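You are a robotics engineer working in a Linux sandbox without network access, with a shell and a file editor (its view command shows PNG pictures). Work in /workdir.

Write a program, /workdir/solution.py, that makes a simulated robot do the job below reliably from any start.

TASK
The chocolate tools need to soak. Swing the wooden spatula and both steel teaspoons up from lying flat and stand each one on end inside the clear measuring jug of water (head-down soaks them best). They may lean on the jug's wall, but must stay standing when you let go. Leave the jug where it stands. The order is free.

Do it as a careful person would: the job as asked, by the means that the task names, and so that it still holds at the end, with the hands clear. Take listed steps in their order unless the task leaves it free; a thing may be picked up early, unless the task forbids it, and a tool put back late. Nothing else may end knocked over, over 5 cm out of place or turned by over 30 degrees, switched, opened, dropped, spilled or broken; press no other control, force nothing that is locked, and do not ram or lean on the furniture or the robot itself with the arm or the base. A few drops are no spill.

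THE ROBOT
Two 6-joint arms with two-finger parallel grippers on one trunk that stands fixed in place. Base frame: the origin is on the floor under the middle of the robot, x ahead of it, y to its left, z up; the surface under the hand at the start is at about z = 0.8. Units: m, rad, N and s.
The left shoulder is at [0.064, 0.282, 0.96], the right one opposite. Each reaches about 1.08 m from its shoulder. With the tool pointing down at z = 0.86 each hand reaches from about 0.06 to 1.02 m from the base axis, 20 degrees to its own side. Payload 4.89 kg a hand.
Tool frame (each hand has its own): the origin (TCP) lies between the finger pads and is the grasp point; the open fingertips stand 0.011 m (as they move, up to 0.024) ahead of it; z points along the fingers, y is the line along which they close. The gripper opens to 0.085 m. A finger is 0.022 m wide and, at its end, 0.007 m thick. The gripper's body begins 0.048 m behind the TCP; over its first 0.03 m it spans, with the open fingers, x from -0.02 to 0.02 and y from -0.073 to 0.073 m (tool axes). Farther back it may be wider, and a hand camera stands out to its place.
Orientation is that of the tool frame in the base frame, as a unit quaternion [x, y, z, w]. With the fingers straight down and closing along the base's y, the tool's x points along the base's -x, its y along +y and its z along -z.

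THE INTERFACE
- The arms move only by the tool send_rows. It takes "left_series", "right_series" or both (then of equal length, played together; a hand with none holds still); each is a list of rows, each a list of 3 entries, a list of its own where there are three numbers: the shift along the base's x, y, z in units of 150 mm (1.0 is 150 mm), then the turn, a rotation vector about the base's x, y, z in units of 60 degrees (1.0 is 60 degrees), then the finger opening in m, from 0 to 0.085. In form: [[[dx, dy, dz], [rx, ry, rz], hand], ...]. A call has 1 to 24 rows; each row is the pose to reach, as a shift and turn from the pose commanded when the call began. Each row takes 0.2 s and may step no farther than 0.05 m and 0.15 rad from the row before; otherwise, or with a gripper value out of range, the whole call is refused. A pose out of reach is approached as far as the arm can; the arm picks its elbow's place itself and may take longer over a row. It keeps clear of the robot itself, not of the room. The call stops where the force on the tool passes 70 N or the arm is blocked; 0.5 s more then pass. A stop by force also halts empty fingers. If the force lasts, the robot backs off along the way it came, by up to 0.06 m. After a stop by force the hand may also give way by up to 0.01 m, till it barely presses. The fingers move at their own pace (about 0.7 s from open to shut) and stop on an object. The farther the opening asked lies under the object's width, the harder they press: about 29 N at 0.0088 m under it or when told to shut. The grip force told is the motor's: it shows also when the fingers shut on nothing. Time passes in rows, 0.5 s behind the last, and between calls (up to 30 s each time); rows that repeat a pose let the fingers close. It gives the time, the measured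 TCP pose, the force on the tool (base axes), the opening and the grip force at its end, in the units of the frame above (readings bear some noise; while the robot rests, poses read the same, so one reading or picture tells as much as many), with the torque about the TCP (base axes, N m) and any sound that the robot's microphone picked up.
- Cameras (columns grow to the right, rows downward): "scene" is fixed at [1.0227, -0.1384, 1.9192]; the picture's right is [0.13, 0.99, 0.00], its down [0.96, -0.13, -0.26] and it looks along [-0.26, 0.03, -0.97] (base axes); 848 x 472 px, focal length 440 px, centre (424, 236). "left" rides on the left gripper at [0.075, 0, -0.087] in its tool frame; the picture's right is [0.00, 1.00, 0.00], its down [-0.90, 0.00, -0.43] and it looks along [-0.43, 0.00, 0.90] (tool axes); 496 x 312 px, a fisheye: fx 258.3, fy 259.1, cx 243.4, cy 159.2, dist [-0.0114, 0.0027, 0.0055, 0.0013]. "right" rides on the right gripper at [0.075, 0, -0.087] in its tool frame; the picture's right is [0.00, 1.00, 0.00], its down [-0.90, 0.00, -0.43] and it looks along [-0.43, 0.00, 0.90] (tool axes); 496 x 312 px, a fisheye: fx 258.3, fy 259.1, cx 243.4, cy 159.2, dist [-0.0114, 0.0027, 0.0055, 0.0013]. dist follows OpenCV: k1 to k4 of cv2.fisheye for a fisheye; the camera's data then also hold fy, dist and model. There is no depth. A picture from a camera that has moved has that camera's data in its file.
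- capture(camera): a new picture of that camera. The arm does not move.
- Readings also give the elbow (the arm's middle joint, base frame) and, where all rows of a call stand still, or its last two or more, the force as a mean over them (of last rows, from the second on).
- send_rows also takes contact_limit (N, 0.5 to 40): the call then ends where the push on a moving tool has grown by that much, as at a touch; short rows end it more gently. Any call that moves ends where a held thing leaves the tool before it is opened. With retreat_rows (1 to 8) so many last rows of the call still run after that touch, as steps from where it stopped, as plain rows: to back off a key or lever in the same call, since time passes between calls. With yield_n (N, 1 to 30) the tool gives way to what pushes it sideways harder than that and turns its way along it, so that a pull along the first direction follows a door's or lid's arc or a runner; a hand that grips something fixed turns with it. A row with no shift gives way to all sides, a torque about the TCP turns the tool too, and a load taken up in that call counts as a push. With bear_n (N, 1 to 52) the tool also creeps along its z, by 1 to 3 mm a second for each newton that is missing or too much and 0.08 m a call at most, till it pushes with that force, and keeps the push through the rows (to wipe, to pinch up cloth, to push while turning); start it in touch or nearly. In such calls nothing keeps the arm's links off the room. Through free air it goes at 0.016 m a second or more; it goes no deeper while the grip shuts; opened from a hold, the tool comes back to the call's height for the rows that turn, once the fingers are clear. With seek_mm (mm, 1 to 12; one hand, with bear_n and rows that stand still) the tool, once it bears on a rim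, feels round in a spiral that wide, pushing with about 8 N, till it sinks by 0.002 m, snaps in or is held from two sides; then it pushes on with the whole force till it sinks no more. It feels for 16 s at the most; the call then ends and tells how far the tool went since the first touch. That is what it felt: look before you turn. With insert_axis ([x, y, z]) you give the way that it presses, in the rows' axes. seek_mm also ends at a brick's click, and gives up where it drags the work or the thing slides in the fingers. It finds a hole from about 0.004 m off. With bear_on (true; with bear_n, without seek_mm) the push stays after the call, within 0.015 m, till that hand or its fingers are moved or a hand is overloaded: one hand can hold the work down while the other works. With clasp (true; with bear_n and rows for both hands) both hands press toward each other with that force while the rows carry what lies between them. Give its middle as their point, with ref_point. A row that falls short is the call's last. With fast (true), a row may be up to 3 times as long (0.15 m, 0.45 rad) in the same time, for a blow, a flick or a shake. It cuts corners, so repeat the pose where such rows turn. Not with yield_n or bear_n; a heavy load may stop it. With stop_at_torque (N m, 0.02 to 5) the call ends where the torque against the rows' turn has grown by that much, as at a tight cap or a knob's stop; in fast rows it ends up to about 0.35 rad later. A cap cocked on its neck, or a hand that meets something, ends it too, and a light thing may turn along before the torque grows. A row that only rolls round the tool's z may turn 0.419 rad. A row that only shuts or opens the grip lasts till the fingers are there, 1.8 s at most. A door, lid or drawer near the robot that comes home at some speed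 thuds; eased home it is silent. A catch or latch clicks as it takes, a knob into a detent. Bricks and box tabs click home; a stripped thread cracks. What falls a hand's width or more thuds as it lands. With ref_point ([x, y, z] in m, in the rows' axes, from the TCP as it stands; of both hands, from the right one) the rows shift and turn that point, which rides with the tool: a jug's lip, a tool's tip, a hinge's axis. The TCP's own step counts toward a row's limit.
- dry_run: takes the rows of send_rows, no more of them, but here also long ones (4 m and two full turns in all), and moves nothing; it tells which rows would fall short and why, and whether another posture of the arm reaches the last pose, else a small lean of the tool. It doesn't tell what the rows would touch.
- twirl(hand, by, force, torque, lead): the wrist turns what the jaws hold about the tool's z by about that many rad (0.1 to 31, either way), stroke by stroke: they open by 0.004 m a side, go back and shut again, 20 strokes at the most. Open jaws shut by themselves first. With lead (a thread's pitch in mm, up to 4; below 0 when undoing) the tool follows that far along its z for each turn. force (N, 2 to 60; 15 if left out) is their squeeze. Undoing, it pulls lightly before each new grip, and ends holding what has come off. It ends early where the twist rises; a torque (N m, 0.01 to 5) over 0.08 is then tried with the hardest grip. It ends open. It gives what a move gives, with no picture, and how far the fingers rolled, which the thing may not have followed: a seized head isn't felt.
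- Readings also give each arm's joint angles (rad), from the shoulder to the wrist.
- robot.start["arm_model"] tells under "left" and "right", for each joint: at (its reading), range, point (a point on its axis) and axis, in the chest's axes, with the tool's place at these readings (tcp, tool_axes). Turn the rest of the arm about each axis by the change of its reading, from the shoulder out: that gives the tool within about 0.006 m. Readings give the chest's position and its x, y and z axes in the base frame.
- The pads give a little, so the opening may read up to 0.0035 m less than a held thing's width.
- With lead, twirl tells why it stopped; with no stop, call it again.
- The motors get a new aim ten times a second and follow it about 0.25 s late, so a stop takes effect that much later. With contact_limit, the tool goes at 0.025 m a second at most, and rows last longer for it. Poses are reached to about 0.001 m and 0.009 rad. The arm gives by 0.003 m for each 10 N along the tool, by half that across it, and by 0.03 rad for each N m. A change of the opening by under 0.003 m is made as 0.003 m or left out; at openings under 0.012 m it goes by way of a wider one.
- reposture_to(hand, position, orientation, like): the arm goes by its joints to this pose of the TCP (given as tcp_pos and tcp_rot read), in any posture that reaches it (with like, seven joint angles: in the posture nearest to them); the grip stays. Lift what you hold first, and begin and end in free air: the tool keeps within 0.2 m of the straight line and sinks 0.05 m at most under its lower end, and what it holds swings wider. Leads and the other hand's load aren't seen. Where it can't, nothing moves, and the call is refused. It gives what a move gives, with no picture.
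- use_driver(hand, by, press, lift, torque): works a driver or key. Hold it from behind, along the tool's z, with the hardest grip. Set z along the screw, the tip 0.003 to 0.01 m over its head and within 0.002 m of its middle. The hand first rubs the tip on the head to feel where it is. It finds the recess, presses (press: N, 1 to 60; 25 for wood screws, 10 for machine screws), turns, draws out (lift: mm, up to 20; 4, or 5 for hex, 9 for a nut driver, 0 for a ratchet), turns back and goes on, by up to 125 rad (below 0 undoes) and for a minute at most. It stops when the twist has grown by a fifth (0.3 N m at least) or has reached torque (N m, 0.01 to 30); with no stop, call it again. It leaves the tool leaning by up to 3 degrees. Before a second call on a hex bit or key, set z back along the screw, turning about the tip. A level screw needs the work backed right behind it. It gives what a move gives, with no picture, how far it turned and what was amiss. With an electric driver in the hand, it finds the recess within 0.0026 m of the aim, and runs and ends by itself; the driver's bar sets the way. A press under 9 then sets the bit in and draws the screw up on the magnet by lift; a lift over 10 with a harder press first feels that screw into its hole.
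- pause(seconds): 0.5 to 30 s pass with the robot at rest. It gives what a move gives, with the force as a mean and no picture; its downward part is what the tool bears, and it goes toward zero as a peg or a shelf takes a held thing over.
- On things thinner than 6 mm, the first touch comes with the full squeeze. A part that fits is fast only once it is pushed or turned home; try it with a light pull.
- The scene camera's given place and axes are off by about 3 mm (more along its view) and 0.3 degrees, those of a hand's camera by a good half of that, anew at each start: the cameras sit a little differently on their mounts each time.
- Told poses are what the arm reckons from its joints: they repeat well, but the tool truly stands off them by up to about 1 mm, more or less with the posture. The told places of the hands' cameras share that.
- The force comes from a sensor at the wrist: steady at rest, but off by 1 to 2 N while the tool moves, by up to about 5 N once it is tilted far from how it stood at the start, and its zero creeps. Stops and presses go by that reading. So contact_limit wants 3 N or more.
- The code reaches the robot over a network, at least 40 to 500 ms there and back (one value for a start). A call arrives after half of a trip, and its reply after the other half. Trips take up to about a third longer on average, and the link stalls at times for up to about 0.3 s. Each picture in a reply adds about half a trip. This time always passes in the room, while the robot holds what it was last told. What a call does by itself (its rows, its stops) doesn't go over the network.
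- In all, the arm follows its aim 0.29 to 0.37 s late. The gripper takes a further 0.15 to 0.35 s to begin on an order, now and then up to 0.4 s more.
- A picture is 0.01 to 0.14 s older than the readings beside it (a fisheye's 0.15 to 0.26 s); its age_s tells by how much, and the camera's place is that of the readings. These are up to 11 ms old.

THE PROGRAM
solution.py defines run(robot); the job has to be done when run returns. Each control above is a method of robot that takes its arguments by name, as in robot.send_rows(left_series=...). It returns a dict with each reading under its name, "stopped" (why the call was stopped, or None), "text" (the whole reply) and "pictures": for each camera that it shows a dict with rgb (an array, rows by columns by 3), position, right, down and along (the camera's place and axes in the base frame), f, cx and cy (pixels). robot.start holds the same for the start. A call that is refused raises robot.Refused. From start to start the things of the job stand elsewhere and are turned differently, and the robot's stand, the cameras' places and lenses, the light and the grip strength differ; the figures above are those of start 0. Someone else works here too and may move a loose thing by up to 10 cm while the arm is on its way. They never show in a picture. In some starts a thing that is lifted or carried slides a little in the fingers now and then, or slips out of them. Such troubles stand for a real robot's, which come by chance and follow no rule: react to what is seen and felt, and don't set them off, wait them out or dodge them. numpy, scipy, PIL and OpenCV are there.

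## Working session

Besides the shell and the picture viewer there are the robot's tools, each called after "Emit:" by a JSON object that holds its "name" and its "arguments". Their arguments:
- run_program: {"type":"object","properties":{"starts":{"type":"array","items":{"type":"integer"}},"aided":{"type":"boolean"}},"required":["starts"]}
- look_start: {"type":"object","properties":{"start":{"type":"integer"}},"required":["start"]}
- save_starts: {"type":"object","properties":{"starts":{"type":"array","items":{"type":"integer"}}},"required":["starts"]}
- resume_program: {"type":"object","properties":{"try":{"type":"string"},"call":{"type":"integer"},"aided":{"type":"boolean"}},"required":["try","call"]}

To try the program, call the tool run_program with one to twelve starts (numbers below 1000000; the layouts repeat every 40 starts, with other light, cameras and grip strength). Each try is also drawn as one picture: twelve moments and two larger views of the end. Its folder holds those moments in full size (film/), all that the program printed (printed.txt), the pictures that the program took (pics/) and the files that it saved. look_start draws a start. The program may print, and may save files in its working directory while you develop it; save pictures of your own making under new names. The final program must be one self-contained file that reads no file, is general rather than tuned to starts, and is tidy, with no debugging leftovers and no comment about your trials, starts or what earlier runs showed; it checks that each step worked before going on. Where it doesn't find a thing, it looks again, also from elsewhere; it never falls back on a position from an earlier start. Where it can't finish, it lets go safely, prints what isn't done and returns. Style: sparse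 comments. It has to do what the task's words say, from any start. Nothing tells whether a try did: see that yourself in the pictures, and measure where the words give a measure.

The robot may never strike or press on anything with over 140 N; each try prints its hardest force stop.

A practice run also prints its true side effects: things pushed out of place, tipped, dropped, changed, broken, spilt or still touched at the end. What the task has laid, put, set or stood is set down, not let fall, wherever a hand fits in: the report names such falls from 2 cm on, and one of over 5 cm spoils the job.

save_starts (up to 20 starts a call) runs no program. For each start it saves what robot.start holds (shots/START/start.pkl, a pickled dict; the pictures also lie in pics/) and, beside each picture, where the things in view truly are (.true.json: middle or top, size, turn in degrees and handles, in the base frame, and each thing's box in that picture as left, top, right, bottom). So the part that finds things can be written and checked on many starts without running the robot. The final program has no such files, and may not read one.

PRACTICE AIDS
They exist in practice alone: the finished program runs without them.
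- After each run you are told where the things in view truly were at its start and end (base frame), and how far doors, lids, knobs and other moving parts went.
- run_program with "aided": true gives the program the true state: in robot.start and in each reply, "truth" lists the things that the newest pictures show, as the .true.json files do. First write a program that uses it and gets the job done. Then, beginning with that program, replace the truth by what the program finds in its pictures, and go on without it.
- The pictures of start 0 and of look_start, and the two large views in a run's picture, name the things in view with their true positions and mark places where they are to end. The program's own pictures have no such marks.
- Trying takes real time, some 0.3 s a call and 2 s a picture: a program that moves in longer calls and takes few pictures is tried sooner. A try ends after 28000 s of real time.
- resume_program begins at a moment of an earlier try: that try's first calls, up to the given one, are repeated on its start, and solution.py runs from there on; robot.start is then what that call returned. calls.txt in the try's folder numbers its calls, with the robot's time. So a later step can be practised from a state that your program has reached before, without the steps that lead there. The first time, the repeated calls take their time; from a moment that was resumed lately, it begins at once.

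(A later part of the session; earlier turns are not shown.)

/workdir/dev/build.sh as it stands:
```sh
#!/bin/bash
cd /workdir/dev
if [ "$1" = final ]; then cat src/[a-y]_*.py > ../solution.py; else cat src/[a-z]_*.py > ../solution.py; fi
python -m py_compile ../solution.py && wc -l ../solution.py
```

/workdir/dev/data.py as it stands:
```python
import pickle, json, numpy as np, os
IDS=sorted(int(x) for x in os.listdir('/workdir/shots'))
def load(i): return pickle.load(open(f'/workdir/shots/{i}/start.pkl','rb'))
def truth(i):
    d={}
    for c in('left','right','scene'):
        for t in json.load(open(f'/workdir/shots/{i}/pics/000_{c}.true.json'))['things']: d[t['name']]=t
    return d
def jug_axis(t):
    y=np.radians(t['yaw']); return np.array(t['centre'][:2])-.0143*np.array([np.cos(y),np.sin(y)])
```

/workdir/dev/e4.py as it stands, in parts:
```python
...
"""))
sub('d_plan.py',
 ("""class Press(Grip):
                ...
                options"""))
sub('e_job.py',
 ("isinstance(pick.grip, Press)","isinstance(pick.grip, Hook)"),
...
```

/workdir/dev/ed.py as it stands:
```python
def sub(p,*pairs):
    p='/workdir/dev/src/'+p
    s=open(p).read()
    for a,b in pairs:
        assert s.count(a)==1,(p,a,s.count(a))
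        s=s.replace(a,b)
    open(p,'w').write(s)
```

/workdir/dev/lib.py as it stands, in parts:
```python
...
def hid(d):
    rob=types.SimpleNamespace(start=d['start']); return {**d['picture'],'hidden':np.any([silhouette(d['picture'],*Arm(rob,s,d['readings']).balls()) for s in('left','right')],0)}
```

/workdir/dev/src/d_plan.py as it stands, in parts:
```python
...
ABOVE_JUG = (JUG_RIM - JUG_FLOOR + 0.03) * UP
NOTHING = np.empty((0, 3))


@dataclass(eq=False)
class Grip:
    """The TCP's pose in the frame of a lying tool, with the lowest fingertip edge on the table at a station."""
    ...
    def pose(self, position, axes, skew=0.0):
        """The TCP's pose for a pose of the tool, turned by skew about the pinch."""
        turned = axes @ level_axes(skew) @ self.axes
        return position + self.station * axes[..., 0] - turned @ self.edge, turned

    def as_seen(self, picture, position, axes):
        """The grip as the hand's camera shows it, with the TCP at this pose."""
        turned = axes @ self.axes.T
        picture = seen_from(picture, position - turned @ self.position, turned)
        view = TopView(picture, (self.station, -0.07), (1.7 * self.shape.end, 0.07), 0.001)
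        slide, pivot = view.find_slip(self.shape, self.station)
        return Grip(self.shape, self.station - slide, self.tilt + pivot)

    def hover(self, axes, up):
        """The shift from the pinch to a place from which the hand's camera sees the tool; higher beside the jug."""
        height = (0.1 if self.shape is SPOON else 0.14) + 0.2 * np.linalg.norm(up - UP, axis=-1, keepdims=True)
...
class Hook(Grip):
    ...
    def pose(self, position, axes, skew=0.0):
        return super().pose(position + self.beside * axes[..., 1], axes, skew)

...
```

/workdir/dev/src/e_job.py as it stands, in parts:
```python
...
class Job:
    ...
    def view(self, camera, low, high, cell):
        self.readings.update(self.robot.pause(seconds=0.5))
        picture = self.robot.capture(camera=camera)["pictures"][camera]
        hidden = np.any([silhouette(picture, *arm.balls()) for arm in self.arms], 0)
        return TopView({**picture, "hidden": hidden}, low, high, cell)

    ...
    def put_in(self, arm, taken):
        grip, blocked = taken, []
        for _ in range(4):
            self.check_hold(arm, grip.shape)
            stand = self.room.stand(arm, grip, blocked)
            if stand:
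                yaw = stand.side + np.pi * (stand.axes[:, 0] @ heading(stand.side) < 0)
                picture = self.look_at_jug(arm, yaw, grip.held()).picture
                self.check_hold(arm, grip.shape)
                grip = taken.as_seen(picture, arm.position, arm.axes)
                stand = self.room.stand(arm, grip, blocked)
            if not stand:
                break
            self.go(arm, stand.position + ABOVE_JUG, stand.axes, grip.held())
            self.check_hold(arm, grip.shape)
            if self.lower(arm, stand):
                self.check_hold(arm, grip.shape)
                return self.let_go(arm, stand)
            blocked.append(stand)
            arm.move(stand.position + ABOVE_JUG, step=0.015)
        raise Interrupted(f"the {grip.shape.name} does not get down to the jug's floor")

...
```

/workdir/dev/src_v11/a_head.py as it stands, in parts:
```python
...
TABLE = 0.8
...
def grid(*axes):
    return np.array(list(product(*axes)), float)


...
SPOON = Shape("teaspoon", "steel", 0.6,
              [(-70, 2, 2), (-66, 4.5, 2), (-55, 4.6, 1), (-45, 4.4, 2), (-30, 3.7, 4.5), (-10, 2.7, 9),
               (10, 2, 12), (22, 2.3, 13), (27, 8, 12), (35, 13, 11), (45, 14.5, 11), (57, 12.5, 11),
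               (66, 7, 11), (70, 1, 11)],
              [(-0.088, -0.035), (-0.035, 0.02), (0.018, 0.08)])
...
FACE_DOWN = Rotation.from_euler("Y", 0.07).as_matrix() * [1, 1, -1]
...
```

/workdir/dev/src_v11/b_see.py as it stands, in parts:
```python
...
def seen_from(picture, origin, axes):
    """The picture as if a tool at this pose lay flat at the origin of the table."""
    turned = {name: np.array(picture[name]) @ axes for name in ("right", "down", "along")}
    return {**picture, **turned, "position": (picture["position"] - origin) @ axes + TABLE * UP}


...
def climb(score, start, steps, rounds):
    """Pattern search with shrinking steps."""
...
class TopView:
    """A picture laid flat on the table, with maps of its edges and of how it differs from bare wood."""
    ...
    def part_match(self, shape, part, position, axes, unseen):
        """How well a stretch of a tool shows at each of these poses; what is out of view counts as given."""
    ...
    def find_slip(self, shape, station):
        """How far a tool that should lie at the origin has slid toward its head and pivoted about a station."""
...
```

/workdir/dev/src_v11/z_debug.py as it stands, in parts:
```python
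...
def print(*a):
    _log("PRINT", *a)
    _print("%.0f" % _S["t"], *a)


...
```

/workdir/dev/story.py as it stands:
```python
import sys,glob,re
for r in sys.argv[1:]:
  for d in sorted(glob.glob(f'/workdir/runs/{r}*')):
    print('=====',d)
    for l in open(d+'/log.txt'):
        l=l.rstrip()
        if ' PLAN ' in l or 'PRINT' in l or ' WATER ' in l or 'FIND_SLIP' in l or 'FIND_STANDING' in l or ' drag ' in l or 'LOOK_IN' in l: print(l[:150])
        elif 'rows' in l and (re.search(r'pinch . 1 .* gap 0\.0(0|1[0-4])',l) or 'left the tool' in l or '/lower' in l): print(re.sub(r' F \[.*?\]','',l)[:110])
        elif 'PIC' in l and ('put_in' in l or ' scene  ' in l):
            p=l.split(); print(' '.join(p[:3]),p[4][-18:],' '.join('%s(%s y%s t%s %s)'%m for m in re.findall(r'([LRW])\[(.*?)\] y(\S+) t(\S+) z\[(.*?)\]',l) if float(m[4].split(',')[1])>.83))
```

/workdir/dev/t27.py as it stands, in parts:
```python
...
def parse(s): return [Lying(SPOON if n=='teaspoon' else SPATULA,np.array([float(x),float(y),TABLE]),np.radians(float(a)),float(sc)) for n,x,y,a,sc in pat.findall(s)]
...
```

```bash
cd /workdir/dev; cat > t61.py <<'E'
exec(open('t60.py').read().split("print(len(rows)")[0])
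for r in rows:
    if r[2]<90 and r[1][:3]>='017' and float(r[9])>=.0083: print(r)
E
python t61.py; cat lib.py | head -60
```

```text
(85, '017_start45', 65, [0.803, 0.944], 78, 0.872, 0.872, 'tilt56', ' [0.002, -0.017', ' 0.0084', True)
(86, '017_start57', 68, [0.802, 0.944], 79, 0.872, 0.872, 'tilt56', ' [0.002, 0.005', ' 0.0084', True)
(84, '017_start58', 65, [0.803, 0.943], 77, 0.872, 0.871, 'tilt56', ' [0.002, -0.0', ' 0.0083', True)
(85, '019_start82', 65, [0.803, 0.944], 79, 0.872, 0.872, 'tilt56', ' [0.001, -0.015', ' 0.0083', True)
(84, '019_start83', 65, [0.803, 0.943], 79, 0.872, 0.872, 'tilt56', ' [0.0, -0.002', ' 0.0083', True)
(84, '019_start87', 65, [0.803, 0.944], 79, 0.872, 0.872, 'tilt56', ' [0.001, -0.008', ' 0.0084', True)
(86, '019_start93', 65, [0.803, 0.944], 80, 0.872, 0.872, 'tilt56', ' [0.002, -0.032', ' 0.0084', True)
(85, '020_start84', 65, [0.803, 0.944], 78, 0.872, 0.872, 'tilt56', ' [0.0, -0.004', ' 0.0084', True)
(84, '022_start132', 65, [0.803, 0.944], 79, 0.872, 0.872, 'tilt56', ' [0.0, 0.0', ' 0.0083', True)
(85, '022_start134', 65, [0.803, 0.943], 80, 0.872, 0.872, 'tilt56', ' [0.001, -0.018', ' 0.0085', True)
(83, '029_start241', 65, [0.802, 0.944], 78, 0.872, 0.872, 'tilt56', ' [0.0, 0.026', ' 0.0084', True)
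(84, '031_start83', 64, [0.806, 0.947], 79, 0.872, 0.872, 'tilt56', ' [0.002, 0.0', ' 0.0083', False)
(84, '032_start81', 64, [0.803, 0.943], 78, 0.872, 0.872, 'tilt56', ' [0.001, -0.003', ' 0.0085', True)
(84, '034_start283', 66, [0.803, 0.945], 80, 0.872, 0.872, 'tilt56', ' [0.001, 0.016', ' 0.0085', False)
(84, '034_start283', 65, [0.806, 0.947], 80, 0.872, 0.872, 'tilt56', ' [0.0, 0.0', ' 0.0085', False)
(85, '034_start285', 65, [0.803, 0.944], 79, 0.872, 0.872, 'tilt56', ' [0.001, -0.018', ' 0.0084', True)
(85, '034_start293', 65, [0.803, 0.944], 78, 0.872, 0.872, 'tilt56', ' [0.0, 0.0', ' 0.0083', True)
(83, '034_start293', 65, [0.803, 0.943], 78, 0.872, 0.872, 'tilt56', ' [0.002, 0.001', ' 0.0083', True)
(84, '034_start295', 64, [0.803, 0.944], 79, 0.872, 0.872, 'tilt56', ' [0.002, -0.009', ' 0.0085', True)
(85, '034_start295', 65, [0.803, 0.943], 79, 0.872, 0.872, 'tilt56', ' [0.001, -0.009', ' 0.0085', True)
(84, '034_start296', 64, [0.803, 0.943], 79, 0.872, 0.872, 'tilt56', ' [0.001, -0.001', ' 0.0084', True)
(85, '037_start320', 64, [0.807, 0.947], 79, 0.872, 0.872, 'tilt56', ' [0.0, -0.021', ' 0.0085', False)
(84, '037_start324', 65, [0.803, 0.944], 78, 0.872, 0.872, 'tilt56', ' [0.005, -0.004', ' 0.0084', True)
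(84, '037_start336', 65, [0.803, 0.943], 78, 0.872, 0.872, 'tilt56', ' [0.002, 0.0', ' 0.0085', True)
(85, '041_start34', 65, [0.803, 0.944], 78, 0.872, 0.872, 'tilt56', ' [0.005, -0.016', ' 0.0083', True)
from data import *
import glob, types
for f in sorted(glob.glob('/workdir/dev/'+os.environ.get('SRC','src')+'/[a-y]_*.py')): exec(compile(open(f).read(),f,'exec'))
def truth_things(T):
    t=T['measuring jug']; jug=Jug(np.array([*jug_axis(t),TABLE]),np.radians(t['yaw']))
    return jug,[Lying(SPOON if 'spoon' in n else SPATULA,np.array([*T[n]['centre'][:2],TABLE]),np.radians(T[n]['yaw'])) for n in ('teaspoon','stirring spoon','wooden spatula')]
def offline(i):
    st=load(i); rob=types.SimpleNamespace(start=st); rd=dict(st); arms=[Arm(rob,s,rd) for s in('left','right')]
    v=TopView({**st['pictures']['scene'],'hidden':np.zeros(st['pictures']['scene']['rgb'].shape[:2],bool)},(.36,-.7),(1.3,.75),.002); jug,tools=truth_things(truth(i))
    return arms,v,jug,tools

def hid(d):
    rob=types.SimpleNamespace(start=d['start']); return {**d['picture'],'hidden':np.any([silhouette(d['picture'],*Arm(rob,s,d['readings']).balls()) for s in('left','right')],0)}
```

```bash
cd /workdir/dev; cat > t62.py <<'E'
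from lib import *
import pickle,re,sys
def fam(view,station,flip):
    base=np.eye(3)
    def score(trials,prior=True):
        slide,pivot,yaw=trials.T
        axes=Rotation.from_euler("ZY",np.column_stack([yaw,pivot])).as_matrix()
        position=[station,0,TABLE]+(slide-station)[:,None]*axes[...,0]
        if flip: position,axes=position+0.015*axes[...,2],axes@FACE_DOWN
        m=view.part_match(SPOON,SPOON.parts[-1],position,axes,0.2)
        return m-6*np.abs(slide)-0.7*np.abs(pivot)-5*yaw**2
    trials=grid(np.arange(-0.024,0.01,0.004),np.radians(range(-6,19,2)),np.radians((-2,0,2)))
    return climb(score,trials[score(trials).argmax()],(0.004,0.02,0.02),4)
out=[]
for d in sorted(glob.glob('/workdir/runs/0[1-9]*')):
    if d[14:17]<'017': continue
    try: L=open(d+'/log.txt').read().split('\n')
    except: continue
    for n,l in enumerate(L):
        if ' PIC ' in l and 'put_in/look_at_jug' in l:
            T={m[0]:(eval('['+m[1]+']'),int(m[3])) for m in re.findall(r'([LRWJ])\[(.*?)\] y(\S+) t(\S+) z\[',l)}
            s=[s for s in 'LR' if s in T and T[s][0][2]>.98]
            if not s: continue
            down=T[s[0]][1]>105
            if not down and len(out)%1==0 and hash(d)%3: continue
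            try: D=pickle.load(open(d+'/c%03d.pkl'%int(l.split()[2]),'rb'))
            except: continue
            side,nm,st,tilt,rev=D['extra']
            if nm!='teaspoon' or st!=-0.033: continue
            g=Grip(SPOON,st,tilt); pos=np.array(D['readings'][side+'_tcp_pos']); ax=Rotation.from_quat(D['readings'][side+'_tcp_rot']).as_matrix()
            turned=ax@g.axes.T; pic=seen_from(hid(D),pos-turned@g.position,turned)
            v=TopView(pic,(st,-.07),(1.7*SPOON.end,.07),.001)
            a,b=fam(v,st,0),fam(v,st,1)
            out.append((down,d[14:],T[s[0]][1],a[0].round(3),round(a[1],3),b[0].round(3),round(b[1],3),round(b[1]-a[1],3)))
for o in out:
    if o[0]: print(o)
print(np.round(np.percentile([o[-1] for o in out if not o[0]],[0,10,50,80,90,95,99,100]),3),len(out))
E
export OMP_NUM_THREADS=1 OPENBLAS_NUM_THREADS=1; python t62.py
```

```text
(True, '017_start10', 113, array([0.   , 0.099, 0.005]), np.float64(0.507), array([0.005, 0.008, 0.005]), np.float64(0.533), np.float64(0.025))
(True, '017_start56', 118, array([0.002, 0.046, 0.006]), np.float64(0.414), array([0.009, 0.   , 0.006]), np.float64(0.435), np.float64(0.021))
(True, '019_start80', 113, array([0.   , 0.109, 0.   ]), np.float64(0.428), array([ 0.004,  0.002, -0.004]), np.float64(0.469), np.float64(0.041))
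(True, '019_start99', 112, array([0.   , 0.039, 0.001]), np.float64(0.699), array([ 0.008, -0.012,  0.004]), np.float64(0.683), np.float64(-0.017))
(True, '019_start99', 112, array([0.008, 0.254, 0.   ]), np.float64(0.469), array([0.004, 0.   , 0.01 ]), np.float64(0.515), np.float64(0.045))
(True, '021_start139', 118, array([-0.003,  0.211, -0.025]), np.float64(0.544), array([ 0.   ,  0.045, -0.014]), np.float64(0.663), np.float64(0.119))
(True, '021_start139', 116, array([-0.002,  0.358,  0.001]), np.float64(0.459), array([0.001, 0.227, 0.002]), np.float64(0.507), np.float64(0.048))
(True, '021_start139', 115, array([-0.02 ,  0.277,  0.029]), np.float64(0.19), array([-0.003,  0.358, -0.006]), np.float64(0.394), np.float64(0.204))
(True, '021_start139', 114, array([-0.026,  0.131, -0.029]), np.float64(0.31), array([-0.022,  0.01 , -0.029]), np.float64(0.437), np.float64(0.127))
(True, '021_start139', 118, array([-0.008,  0.072, -0.019]), np.float64(0.548), array([-0.001,  0.011, -0.015]), np.float64(0.661), np.float64(0.113))
(True, '022_start129', 112, array([0.   , 0.029, 0.012]), np.float64(0.671), array([ 0.01 , -0.008,  0.015]), np.float64(0.66), np.float64(-0.011))
(True, '026_start163', 117, array([-0.004,  0.064,  0.016]), np.float64(0.617), array([0.002, 0.   , 0.019]), np.float64(0.693), np.float64(0.076))
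(True, '029_start240', 110, array([-0.009,  0.118, -0.014]), np.float64(0.61), array([-0.003,  0.032, -0.014]), np.float64(0.722), np.float64(0.112))
(True, '031_start127', 112, array([ 0.   ,  0.261, -0.019]), np.float64(0.536), array([-0.   ,  0.048, -0.016]), np.float64(0.624), np.float64(0.088))
(True, '031_start139', 118, array([0.   , 0.234, 0.029]), np.float64(0.511), array([0.005, 0.141, 0.029]), np.float64(0.547), np.float64(0.036))
(True, '041_start106', 117, array([ 0.   ,  0.02 , -0.002]), np.float64(0.556), array([ 0.013,  0.107, -0.004]), np.float64(0.551), np.float64(-0.006))
[-0.108 -0.098 -0.045 -0.005  0.022  0.04   0.074  0.076] 148
```

```bash
cd /workdir/dev; cp -r src src_v12; python - <<'E'
from ed import sub
sub('d_plan.py',
('''    def as_seen(self, picture, position, axes):
        """The grip as the hand's camera shows it, with the TCP at this pose."""
        turned = axes @ self.axes.T
        picture = seen_from(picture, position - turned @ self.position, turned)
''','''    def as_seen(self, picture, arm):
        """The grip as this arm's camera shows it."""
        turned = arm.axes @ self.axes.T
        picture = seen_from(picture, arm.position - turned @ self.position, turned)
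'''),
('''        slide, pivot = view.find_slip(self.shape, self.station)
''','''        slide, pivot = view.find_slip(self.shape, self.station)
        if self.shape is SPOON and arm.gap > FACE_DOWN_GAP:
            # Face down, a teaspoon fills a wider gap and needs more lean than its picture may show.
            pivot = max(pivot, 0.09)
'''),
('''NOTHING = np.empty((0, 3))
''','''NOTHING = np.empty((0, 3))
FACE_DOWN_GAP = 0.00835
'''))
sub('e_job.py',('taken.as_seen(picture, arm.position, arm.axes)','taken.as_seen(picture, arm)'))
E
./build.sh
```

```text
1573 ../solution.py
```

Emit:
{"name": "run_program", "arguments": {"starts": [106,134,283,295,129,99], "aided": true}}

```text
start 106: the program ran to its end; ended at 380 s after 251 calls; force stops 0; side effects: none; picture: runs/042_start106/film.png
truly, at the start (base frame, m): stirring spoon middle [1.015, 0.107, 0.807], turned 70.0 degrees; measuring jug middle [0.636, -0.288, 0.872], turned 100.0 degrees; teaspoon middle [0.952, -0.284, 0.807], turned 174.0 degrees; wooden spatula middle [0.729, 0.275, 0.806], turned 67.0 degrees
truly, at the end (base frame, m): stirring spoon middle [0.618, -0.274, 0.872], turned -58.0 degrees; measuring jug middle [0.636, -0.288, 0.872], turned 100.0 degrees; teaspoon middle [0.673, -0.301, 0.872], turned -167.0 degrees; wooden spatula middle [0.615, -0.348, 0.951], turned 58.0 degrees
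271 Trying again: the spatula has rolled in the fingers
271 Backing off: the right hand did not arrive (stopped in row 1 (right hand): the held thing left the tool; the commanded pose is now the measured one)
312 Trying again: the right hand did not arrive (stopped in row 3 (right hand): the held thing left the tool; the commanded pose is now the measured one)
380 The spatula and both teaspoons stand in the jug.

start 134: the program ran to its end; ended at 416 s after 250 calls; force stops 0; side effects: none; picture: runs/042_start134/film.png
truly, at the start (base frame, m): stirring spoon middle [0.902, 0.08, 0.807], turned -151.0 degrees; measuring jug middle [0.671, -0.223, 0.872], turned 177.0 degrees; teaspoon middle [0.858, -0.19, 0.807], turned 31.0 degrees; wooden spatula middle [0.647, 0.333, 0.806], turned -144.0 degrees
truly, at the end (base frame, m): stirring spoon middle [0.712, -0.248, 0.872], turned 144.0 degrees; measuring jug middle [0.671, -0.223, 0.872], turned 177.0 degrees; teaspoon middle [0.693, -0.189, 0.872], turned -92.0 degrees; wooden spatula middle [0.635, -0.227, 0.95], turned 7.0 degrees
243 Trying again: the teaspoon has rolled in the fingers
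416 The spatula and both teaspoons stand in the jug.

start 283: the program ran to its end; ended at 1053 s after 569 calls; force stops 0; side effects: none; picture: runs/042_start283/film.png
truly, at the start (base frame, m): stirring spoon middle [0.85, 0.317, 0.807], turned -54.0 degrees; measuring jug middle [0.746, -0.274, 0.872], turned 82.0 degrees; teaspoon middle [1.05, -0.157, 0.807], turned -33.0 degrees; wooden spatula middle [0.622, 0.422, 0.806], turned -86.0 degrees
truly, at the end (base frame, m): stirring spoon middle [0.724, -0.262, 0.871], turned -46.0 degrees; measuring jug middle [0.746, -0.274, 0.872], turned 82.0 degrees; teaspoon middle [0.78, -0.285, 0.872], turned -151.0 degrees; wooden spatula middle [0.709, -0.326, 0.949], turned 46.0 degrees
truly, parts that move: ink pad lid turns from 0 (shut) to 178 (open) degrees: 178 at the start, 178 to 178 on the way, 178 at the end; peg jaw turns from 0 (shut) to 14 (open) degrees: -0 at the start, -0 to -0 on the way, -0 at the end; peg jaw turns from 0 (shut) to 14 (open) degrees: -0 at the start, -0 to -0 on the way, -0 at the end; peg jaw turns from 0 (shut) to 14 (open) degrees: -0 at the start, -0 to -0 on the way, -0 at the end
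554 Trying again: the teaspoon has rolled in the fingers
637 Trying again: the teaspoon has rolled in the fingers
708 Trying again: the teaspoon has rolled in the fingers
1053 The spatula and both teaspoons stand in the jug.

start 295: the program ran to its end; ended at 385 s after 267 calls; force stops 0; side effects: none; picture: runs/042_start295/film.png
truly, at the start (base frame, m): stirring spoon middle [0.82, 0.155, 0.807], turned -111.0 degrees; measuring jug middle [0.667, -0.16, 0.872], turned 61.0 degrees; teaspoon middle [0.999, -0.157, 0.807], turned -176.0 degrees; wooden spatula middle [0.589, 0.139, 0.806], turned 111.0 degrees
truly, at the end (base frame, m): stirring spoon middle [0.689, -0.194, 0.872], turned 158.0 degrees; measuring jug middle [0.667, -0.16, 0.872], turned 61.0 degrees; teaspoon middle [0.668, -0.138, 0.872], turned -105.0 degrees; wooden spatula middle [0.61, -0.185, 0.951], turned 20.0 degrees
73 Trying again: the right hand did not arrive (stopped in row 3 (right hand): the held thing left the tool; the commanded pose is now the measured one)
278 Trying again: the left hand did not arrive (stopped in row 6 (left hand): the held thing left the tool; the commanded pose is now the measured one)
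384 The spatula and both teaspoons stand in the jug.

start 129: the program ran to its end; ended at 859 s after 491 calls; force stops 0; side effects: none; picture: runs/042_start129/film.png
truly, at the start (base frame, m): stirring spoon middle [1.031, 0.115, 0.807], turned 173.0 degrees; measuring jug middle [0.79, -0.107, 0.872], turned -49.0 degrees; teaspoon middle [0.963, -0.218, 0.807], turned -131.0 degrees; wooden spatula middle [0.727, 0.245, 0.806], turned -69.0 degrees
truly, at the end (base frame, m): stirring spoon middle [0.778, -0.132, 0.872], turned 86.0 degrees; measuring jug middle [0.79, -0.107, 0.872], turned -49.0 degrees; teaspoon middle [0.815, -0.091, 0.872], turned -172.0 degrees; wooden spatula middle [0.731, -0.077, 0.951], turned -18.0 degrees
47 Trying again: missed the teaspoon
147 Trying again: the right hand did not arrive (stopped in row 9 (right hand): the held thing left the tool; the commanded pose is now the measured one)
376 Trying again: the teaspoon has rolled in the fingers
444 Trying again: the teaspoon has rolled in the fingers
512 Trying again: the teaspoon has rolled in the fingers
580 Trying again: the teaspoon has rolled in the fingers
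636 Trying again: the left hand did not arrive (stopped in row 3 (left hand): the held thing left the tool; the commanded pose is now the measured one)
687 Trying again: the teaspoon does not get down to the jug's floor
858 The spatula and both teaspoons stand in the jug.

start 99: the program ran to its end; ended at 391 s after 265 calls; force stops 0; side effects: none; picture: runs/042_start99/film.png
truly, at the start (base frame, m): stirring spoon middle [0.883, 0.166, 0.807], turned 175.0 degrees; measuring jug middle [0.731, -0.095, 0.872], turned -124.0 degrees; teaspoon middle [1.052, -0.113, 0.807], turned 176.0 degrees; wooden spatula middle [0.731, 0.353, 0.806], turned 1.0 degrees
truly, at the end (base frame, m): stirring spoon middle [0.732, -0.121, 0.873], turned 77.0 degrees; measuring jug middle [0.731, -0.095, 0.872], turned -124.0 degrees; teaspoon middle [0.772, -0.073, 0.872], turned -151.0 degrees; wooden spatula middle [0.7, -0.05, 0.951], turned -39.0 degrees
74 Trying again: the left hand did not arrive (stopped in row 3 (left hand): the held thing left the tool; the commanded pose is now the measured one)
258 Trying again: the left hand did not arrive (stopped in row 3 (left hand): the held thing left the tool; the commanded pose is now the measured one)
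391 The spatula and both teaspoons stand in the jug.
```

```bash
cd /workdir/dev; python story.py 042_start129 | cut -c1-200 | sed -n 1,200p; grep -h LEANT ../runs/042*/log.txt | head
```

```text
===== /workdir/runs/042_start129
   9.4 PLAN [Grip(left u0.003 tilt-40 rev0 skew0 c0.27), teaspoon(0.664 0.120 y80 s1.00)] 4.1s
   9.4 PLAN [Grip(left u0.003 tilt-40 rev0 skew0 c0.27), teaspoon(0.664 0.120 y80 s1.00)] 2.0s
  46.8 PRINT Trying again: missed the teaspoon
  57.4 PLAN [Grip(left u0.003 tilt-15 rev0 skew0 c0.17), teaspoon(0.664 0.120 y80 s1.00)] 2.1s
 112.5 PLAN [Grip(right u-0.033 tilt56 rev0 skew0 c0.00), None] 0.0s
 146.8   rows put_in/look_at_jug/go r 21 [0.6902, 0.0305, 0.9969] gap 0.0 stopped in row 9 (right hand): the h
 146.8 PRINT Trying again: the right hand did not arrive (stopped in row 9 (right hand): the held thing left the tool; the commanded pose is now the m
 154.5 PLAN [Grip(right u0.003 tilt-15 rev0 skew-10 c0.17), teaspoon(0.734 -0.280 y120 s1.00)] 1.7s
 208.0 PLAN [Grip(right u-0.033 tilt56 rev0 skew0 c0.00), None] 0.0s
 214.9 PLAN [Grip(right u-0.033 tilt51 rev0 skew0 c0.24), None] 0.0s
244.5 PIC 11 put_in/look_at_jug R(0.757, -0.183, 1.04 y-175 t62 0.974, 1.106)
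 244.5 FIND_SLIP [0.0, 0.0] 0.1s
 254.7   rows put_in/lower r 8 [0.7991, -0.0961, 0.9375] gap 0.008
 259.5   rows put_in/lower r 24 [0.7996, -0.0954, 0.9185] gap 0.0076 TOUCH
260.7 PIC 12 put_in/lower R(0.81, -0.093, 0.873 y179 t83 0.802, 0.944)
272.5 PIC 13 let_go/look_at_jug R(0.815, -0.091, 0.872 y-172 t79 0.802, 0.943)
 272.5 FIND_STANDING [0.182, 0.790] 0.0s
 278.7 PLAN [Grip(left u0.003 tilt-25 rev0 skew10 c0.27), teaspoon(0.664 0.160 y280 s1.00)] 4.5s
 334.0 PLAN [Grip(left u-0.033 tilt51 rev0 skew0 c0.00), None] 0.0s
 341.2 PLAN [Grip(left u-0.033 tilt51 rev0 skew0 c0.00), None] 0.0s
375.5 PIC 18 put_in/look_at_jug L(0.696, -0.063, 1.038 y109 t100 0.972, 1.105) R(0.815, -0.091, 0.872 y-172 t79 0.802, 0.943)
 375.5 PRINT Trying again: the teaspoon has rolled in the fingers
 400.4 PLAN [Grip(left u-0.033 tilt51 rev0 skew0 c0.00), None] 0.0s
444.3 PIC 21 put_in/look_at_jug L(0.7, -0.058, 1.038 y73 t97 0.971, 1.105) R(0.815, -0.091, 0.872 y-172 t79 0.802, 0.943)
 444.3 PRINT Trying again: the teaspoon has rolled in the fingers
 469.9 PLAN [Grip(left u-0.033 tilt51 rev0 skew0 c0.00), None] 0.0s
512.4 PIC 24 put_in/look_at_jug L(0.694, -0.067, 1.032 y122 t100 0.961, 1.103) R(0.815, -0.091, 0.872 y-172 t79 0.802, 0.943)
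 512.4 PRINT Trying again: the teaspoon has rolled in the fingers
 537.3 PLAN [Grip(left u-0.033 tilt51 rev0 skew0 c0.00), None] 0.0s
579.9 PIC 27 put_in/look_at_jug L(0.699, -0.059, 1.038 y72 t97 0.971, 1.105) R(0.815, -0.091, 0.872 y-172 t79 0.802, 0.943)
 579.9 PRINT Trying again: the teaspoon has rolled in the fingers
 605.0 PLAN [Grip(left u-0.033 tilt51 rev0 skew0 c0.00), None] 0.0s
 635.5   rows take/pick_up l 3 [0.6643, 0.2012, 0.8538] gap 0.0 stopped in row 3 (left hand): the held thing l
 635.5 PRINT Trying again: the left hand did not arrive (stopped in row 3 (left hand): the held thing left the tool; the commanded pose is now the mea
 644.2 PLAN [Grip(left u-0.033 tilt51 rev0 skew0 c0.00), None] 0.0s
687.2 PIC 32 put_in/look_at_jug L(0.696, -0.067, 1.051 y90 t65 0.984, 1.117) R(0.815, -0.091, 0.872 y-172 t79 0.802, 0.943)
 687.2 FIND_SLIP [-0.017, 0.08] 0.1s
 687.2 PRINT Trying again: the teaspoon does not get down to the jug's floor
 712.6 PLAN [Grip(left u-0.033 tilt51 rev0 skew0 c0.01), None] 0.0s
757.3 PIC 35 put_in/look_at_jug L(0.697, -0.057, 1.04 y88 t60 0.976, 1.104) R(0.815, -0.091, 0.872 y-172 t79 0.802, 0.943)
 757.3 FIND_SLIP [-0.002, 0.001] 0.0s
 767.5   rows put_in/lower l 8 [0.7768, -0.1164, 0.9364] gap 0.008
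 770.9   rows put_in/lower l 11 [0.7778, -0.1159, 0.9231] gap 0.008
772.2 PIC 36 put_in/lower L(0.778, -0.126, 0.878 y82 t82 0.807, 0.948) R(0.815, -0.091, 0.872 y-172 t79 0.802, 0.943)
784.6 PIC 37 let_go/look_at_jug L(0.778, -0.132, 0.872 y86 t78 0.802, 0.942) R(0.815, -0.091, 0.872 y-172 t79 0.802, 0.943)
 784.6 FIND_STANDING [4.682, 0.881] 0.0s
 791.9 PLAN [Grip(left u-0.035 tilt50 rev0 skew0 c0.00), None] 0.0s
829.9 PIC 40 put_in/look_at_jug L(0.778, -0.132, 0.872 y86 t78 0.802, 0.942) R(0.815, -0.091, 0.872 y-172 t79 0.802, 0.943) W(0.744, -0.016, 1.104 y-180 t66 0.965, 1.244)
 829.9 FIND_SLIP [-0.004, 0.123] 0.1s
 840.4   rows put_in/lower l 8 [0.7151, -0.0716, 1.012] gap 0.0116
 844.3   rows put_in/lower l 24 [0.7151, -0.0716, 0.9979] gap 0.0116 TOUCH
845.5 PIC 41 put_in/lower L(0.778, -0.132, 0.872 y86 t78 0.802, 0.942) R(0.815, -0.091, 0.872 y-172 t79 0.802, 0.943) W(0.737, -0.079, 0.952 y-18 t96 0.803, 1.1)
852.7 PIC 42 put_in/let_go L(0.778, -0.132, 0.872 y86 t78 0.802, 0.942) R(0.815, -0.091, 0.872 y-172 t79 0.802, 0.943) W(0.731, -0.077, 0.951 y-18 t99 0.802, 1.099)
 852.7 FIND_STANDING [2.799, 0.949] 0.0s
 858.1 PRINT The spatula and both teaspoons stand in the jug.
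858.1 PIC 43 L[0.778, L(0.778, -0.132, 0.872 y86 t78 0.802, 0.942) R(0.815, -0.091, 0.872 y-172 t79 0.802, 0.943) W(0.731, -0.077, 0.951 y-18 t99 0.802, 1.099)
```

```bash
cd /workdir/dev; python story.py 042_start283 | cut -c1-200 | sed -n 1,200p; python story.py 042_start106 | cut -c1-200 | tail -22
```

```text
===== /workdir/runs/042_start283
   8.8 PLAN [Hook(right u0.046 tilt56 rev0 skew84 c1.90) beside 0.000, teaspoon(1.026 -0.197 y-33 s1.00)] 5.3s
   8.8 PLAN [Hook(right u0.046 tilt56 rev0 skew84 c1.90) beside 0.000, teaspoon(1.026 -0.197 y-33 s1.00)] 4.0s
  54.8 PLAN [Hook(right u0.046 tilt56 rev0 skew84 c1.81) beside 0.000, teaspoon(1.025 -0.199 y-33 s1.00)] 2.8s
  54.8 PLAN [Hook(right u0.046 tilt56 rev0 skew84 c1.81) beside 0.000, teaspoon(1.025 -0.199 y-33 s1.00)] 2.4s
 100.0 PLAN [Hook(right u0.005 tilt56 rev0 skew96 c2.32) beside 0.024, teaspoon(1.048 -0.211 y-35 s1.00)] 2.1s
 100.0 PLAN [Hook(right u0.005 tilt56 rev0 skew96 c2.32) beside 0.024, teaspoon(1.048 -0.211 y-35 s1.00)] 2.1s
 147.6 PLAN [Hook(right u0.005 tilt56 rev0 skew96 c1.08) beside -0.024, teaspoon(1.070 -0.163 y-36 s1.00)] 2.2s
 147.6 PLAN [Hook(right u0.005 tilt56 rev0 skew96 c1.08) beside -0.024, teaspoon(1.070 -0.163 y-36 s1.00)] 2.6s
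 193.2 PLAN [Hook(right u0.046 tilt48 rev0 skew96 c1.53) beside 0.000, teaspoon(1.074 -0.223 y-57 s1.00)] 1.9s
 193.2 PLAN [Hook(right u0.046 tilt48 rev0 skew96 c1.53) beside 0.000, teaspoon(1.074 -0.223 y-57 s1.00)] 1.8s
 238.4 PLAN [Hook(right u0.046 tilt48 rev0 skew108 c0.96) beside 0.000, teaspoon(1.085 -0.256 y-72 s1.00)] 2.0s
 238.4 PLAN [Hook(right u0.046 tilt48 rev0 skew108 c0.96) beside 0.000, teaspoon(1.085 -0.256 y-72 s1.00)] 1.9s
 281.8 PLAN [Hook(right u-0.025 tilt48 rev0 skew108 c1.96) beside 0.024, teaspoon(1.064 -0.297 y-71 s1.00)] 2.0s
 281.8 PLAN [Hook(right u-0.025 tilt48 rev0 skew108 c1.96) beside 0.024, teaspoon(1.064 -0.297 y-71 s1.00)] 2.0s
 327.6 PLAN [Grip(right u-0.030 tilt25 rev0 skew30 c2.37), teaspoon(0.732 -0.480 y20 s1.00)] 3.9s
 327.6 PLAN [Grip(right u-0.030 tilt25 rev0 skew30 c2.37), teaspoon(0.732 -0.480 y20 s1.00)] 2.9s
 353.8 PLAN [Hook(right u-0.025 tilt48 rev0 skew108 c1.12) beside -0.024, teaspoon(1.060 -0.231 y-43 s1.00)] 3.7s
 381.2 PLAN [Hook(right u-0.025 tilt56 rev0 skew108 c1.02) beside -0.024, teaspoon(1.092 -0.235 y-46 s1.00)] 3.4s
 402.7 PLAN [Hook(right u-0.025 tilt56 rev0 skew96 c0.90) beside 0.024, teaspoon(1.024 -0.303 y-46 s1.00)] 3.4s
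 440.6 PLAN [Grip(right u-0.030 tilt-25 rev1 skew-10 c1.33), teaspoon(0.732 -0.480 y20 s1.00)] 3.0s
 440.6 PLAN [Grip(right u-0.030 tilt-25 rev1 skew-10 c1.33), teaspoon(0.732 -0.480 y20 s1.00)] 3.7s
 497.4 PLAN [Grip(right u-0.033 tilt56 rev0 skew0 c0.00), None] 0.0s
 508.1 PLAN [Grip(right u-0.033 tilt56 rev0 skew0 c0.00), None] 0.0s
539.6 PIC 27 put_in/look_at_jug R(0.709, -0.367, 1.038 y176 t66 0.97, 1.106)
 539.6 FIND_SLIP [0.0, 0.036] 0.0s
 549.0   rows put_in/lower r 8 [0.767, -0.2884, 0.941] gap 0.0079
 552.7   rows put_in/lower r 24 [0.7675, -0.2886, 0.9267] gap 0.0023 TOUCH
553.8 PIC 28 put_in/lower R(0.775, -0.286, 0.872 y142 t99 0.801, 0.944)
 553.8 PRINT Trying again: the teaspoon has rolled in the fingers
 579.7 PLAN [Grip(right u-0.033 tilt56 rev0 skew0 c0.00), None] 0.0s
622.7 PIC 31 put_in/look_at_jug R(0.71, -0.368, 1.038 y177 t66 0.97, 1.106)
 622.7 FIND_SLIP [0.0, 0.033] 0.1s
 632.2   rows put_in/lower r 8 [0.7673, -0.288, 0.94] gap 0.0079
 636.0   rows put_in/lower r 24 [0.7676, -0.288, 0.9252] gap 0.0023 TOUCH
637.2 PIC 32 put_in/lower R(0.777, -0.285, 0.873 y143 t99 0.802, 0.945)
 637.2 PRINT Trying again: the teaspoon has rolled in the fingers
 664.5 PLAN [Grip(right u-0.033 tilt51 rev0 skew0 c0.00), None] 0.0s
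708.2 PIC 35 put_in/look_at_jug R(0.709, -0.371, 1.034 y-162 t99 0.966, 1.101)
 708.2 PRINT Trying again: the teaspoon has rolled in the fingers
 733.0 PLAN [Grip(right u-0.033 tilt56 rev0 skew0 c0.00), None] 0.0s
775.8 PIC 38 put_in/look_at_jug R(0.709, -0.369, 1.038 y-175 t67 0.97, 1.106)
 775.8 FIND_SLIP [0.0, 0.035] 0.1s
 785.5   rows put_in/lower r 8 [0.7667, -0.2883, 0.9399] gap 0.0079
 788.4   rows put_in/lower r 10 [0.7669, -0.2883, 0.928] gap 0.0079
789.6 PIC 39 put_in/lower R(0.775, -0.289, 0.875 y-161 t84 0.804, 0.946)
800.3 PIC 40 let_go/look_at_jug R(0.78, -0.287, 0.872 y-158 t82 0.801, 0.944)
 800.3 FIND_STANDING [0.084, 0.623] 0.0s
 805.0 PLAN [Grip(left u-0.003 tilt0 rev0 skew0 c0.04), teaspoon(0.732 0.280 y80 s1.00)] 2.6s
 859.3 PLAN [Grip(right u-0.033 tilt56 rev0 skew0 c0.00), None] 0.0s
901.5 PIC 44 put_in/look_at_jug L(0.834, -0.263, 1.039 y-46 t65 0.972, 1.107) R(0.78, -0.287, 0.872 y-158 t82 0.801, 0.944)
 901.5 FIND_SLIP [-0.001, 0.001] 0.1s
 911.0   rows put_in/lower r 8 [0.7294, -0.2719, 0.9406] gap 0.0085
 914.0   rows put_in/lower r 10 [0.7299, -0.2715, 0.9276] gap 0.0085
915.2 PIC 45 put_in/lower L(0.727, -0.267, 0.876 y-41 t79 0.806, 0.947) R(0.78, -0.287, 0.872 y-158 t82 0.801, 0.944)
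926.7 PIC 46 let_go/look_at_jug L(0.723, -0.262, 0.871 y-46 t76 0.801, 0.941) R(0.78, -0.287, 0.872 y-158 t82 0.801, 0.944)
 926.7 FIND_STANDING [2.241, 0.759] 0.0s
 935.5 PLAN [Grip(left u0.030 tilt0 rev0 skew0 c0.16), spatula(0.732 0.360 y80 s1.00)] 2.1s
 985.7 PLAN [Grip(right u-0.035 tilt50 rev0 skew0 c0.00), None] 0.0s
1027.7 PIC 50 put_in/look_at_jug L(0.723, -0.262, 0.871 y-46 t76 0.801, 0.941) R(0.78, -0.287, 0.872 y-158 t82 0.801, 0.944) W(0.776, -0.371, 1.102 y-128 t61 0.966, 1.237)
1027.7 FIND_SLIP [-0.002, 0.002] 0.1s
1037.9   rows put_in/lower r 8 [0.7004, -0.3392, 1.011] gap 0.0121
1040.9   rows put_in/lower r 24 [0.7005, -0.3392, 1.0008] gap 0.0121 TOUCH
1042.0 PIC 51 put_in/lower L(0.724, -0.262, 0.871 y-46 t76 0.801, 0.941) R(0.78, -0.286, 0.872 y-154 t82 0.801, 0.944) W(0.716, -0.32, 0.951 y50 t97 0.802, 1.1)
1048.5 PIC 52 put_in/let_go L(0.724, -0.262, 0.871 y-46 t76 0.801, 0.941) R(0.78, -0.285, 0.872 y-151 t82 0.801, 0.944) W(0.709, -0.326, 0.949 y46 t102 0.802, 1.096)
1048.5 FIND_STANDING [3.966, 0.958] 0.0s
1053.2 PRINT The spatula and both teaspoons stand in the jug.
1053.2 PIC 53 L[0.724, L(0.724, -0.262, 0.871 y-46 t76 0.801, 0.941) R(0.78, -0.285, 0.872 y-151 t82 0.801, 0.944) W(0.709, -0.326, 0.949 y46 t102 0.802, 1.096)
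 216.4   rows put_in/lower r 8 [0.63, -0.2891, 0.9407] gap 0.0076
 220.7   rows put_in/lower r 24 [0.6297, -0.2894, 0.9208] gap 0.0076 TOUCH
221.8 PIC 13 put_in/lower L(0.625, -0.28, 0.873 y-81 t85 0.802, 0.944) R(0.673, -0.303, 0.872 y-173 t78 0.802, 0.942)
232.1 PIC 14 let_go/look_at_jug L(0.618, -0.274, 0.872 y-58 t77 0.801, 0.942) R(0.673, -0.303, 0.872 y-172 t78 0.801, 0.942)
 232.1 FIND_STANDING [2.203, 0.578] 0.0s
 240.5 PLAN [Grip(right u-0.035 tilt50 rev0 skew0 c0.00), None] 0.0s
 270.6 PRINT Trying again: the spatula has rolled in the fingers
 271.2   rows clear_hands/withdraw/lay_down/go r 2 [0.7144, 0.2303, 0.9248] gap 0.0 stopped in row 1 (right ha
 271.2 PRINT Backing off: the right hand did not arrive (stopped in row 1 (right hand): the held thing left the tool; the commanded pose is now the me
 280.8 PLAN [Grip(right u-0.035 tilt50 rev0 skew-10 c0.11), None] 0.0s
 311.5   rows take/pick_up r 3 [0.7091, 0.2036, 0.9246] gap 0.0 stopped in row 3 (right hand): the held thing 
 311.5 PRINT Trying again: the right hand did not arrive (stopped in row 3 (right hand): the held thing left the tool; the commanded pose is now the m
 319.5 PLAN [Grip(right u-0.035 tilt50 rev0 skew10 c0.14), None] 0.0s
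354.0 PIC 21 put_in/look_at_jug L(0.618, -0.274, 0.872 y-58 t77 0.801, 0.942) R(0.673, -0.303, 0.872 y-172 t78 0.801, 0.942) W(0.727, -0.313, 1.107 y58 t58 0.977, 1.238)
 354.0 FIND_SLIP [-0.001, -0.003] 0.0s
 363.5   rows put_in/lower r 8 [0.6231, -0.3329, 1.0165] gap 0.0115
 367.4   rows put_in/lower r 24 [0.6231, -0.333, 0.9993] gap 0.0115 TOUCH
368.5 PIC 22 put_in/lower L(0.618, -0.274, 0.872 y-58 t77 0.801, 0.942) R(0.673, -0.302, 0.872 y-169 t78 0.801, 0.942) W(0.617, -0.345, 0.952 y53 t83 0.803, 1.1)
374.7 PIC 23 put_in/let_go L(0.618, -0.274, 0.872 y-58 t77 0.801, 0.942) R(0.673, -0.301, 0.872 y-167 t78 0.801, 0.942) W(0.615, -0.348, 0.951 y58 t81 0.803, 1.099)
 374.7 FIND_STANDING [4.270, 0.744] 0.0s
 379.7 PRINT The spatula and both teaspoons stand in the jug.
379.7 PIC 24 L[0.618, L(0.618, -0.274, 0.872 y-58 t77 0.801, 0.942) R(0.673, -0.301, 0.872 y-167 t78 0.801, 0.942) W(0.615, -0.348, 0.951 y58 t81 0.803, 1.099)
```

```bash
cd /workdir/dev; cp -r src src_v13; ./build.sh final; cd ..; awk 'length>120{print FILENAME": "FNR": "length}' solution.py; grep -n -i "truth\|pickle\|debug\|open(\|_log\|start [0-9]\|trial " solution.py; python - <<'E'
import ast,collections,re
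src=open('/workdir/solution.py').read(); t=ast.parse(src)
words=collections.Counter(re.findall(r'[A-Za-z_]\w*',src))
defs=[]
for n in ast.walk(t):
    if isinstance(n,(ast.FunctionDef,ast.ClassDef)): defs.append(n.name)
    if isinstance(n,ast.Name) and isinstance(n.ctx,ast.Store): defs.append(n.id)
    if isinstance(n,ast.Attribute) and isinstance(n.ctx,ast.Store): defs.append(n.attr)
    if isinstance(n,ast.alias): defs.append(n.asname or n.name)
    if isinstance(n,ast.arg): defs.append(n.arg)
print([d for d in set(defs) if words[d]<2])
E
grep -n "#" solution.py; cp solution.py dev/solution_final_v13.py
```

```text
1425 ../solution.py
330:        values = np.array([score(trial) for trial in trials])
['__post_init__']
152:# ---------------------------------------------------------------- seeing
317:        # Unlike a tray's rim, a teaspoon's neck has wood on both sides.
432:# ---------------------------------------------------------------- the arms
435:# Joint ranges that keep an arm off itself and the other arm, and away from singular postures.
639:# ---------------------------------------------------------------- planning
678:            # Face down, a teaspoon fills a wider gap and needs more lean than its picture may show.
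918:        # The spout, opposite the handle, gives a leaning tool no hold.
950:        # A flat blade wedges what it meets, and rides over the thin end of the handle.
1053:# ---------------------------------------------------------------- the job
1308:            # Bearing on the floor hard enough to feel it keeps rolling this teaspoon: stop just short.
```

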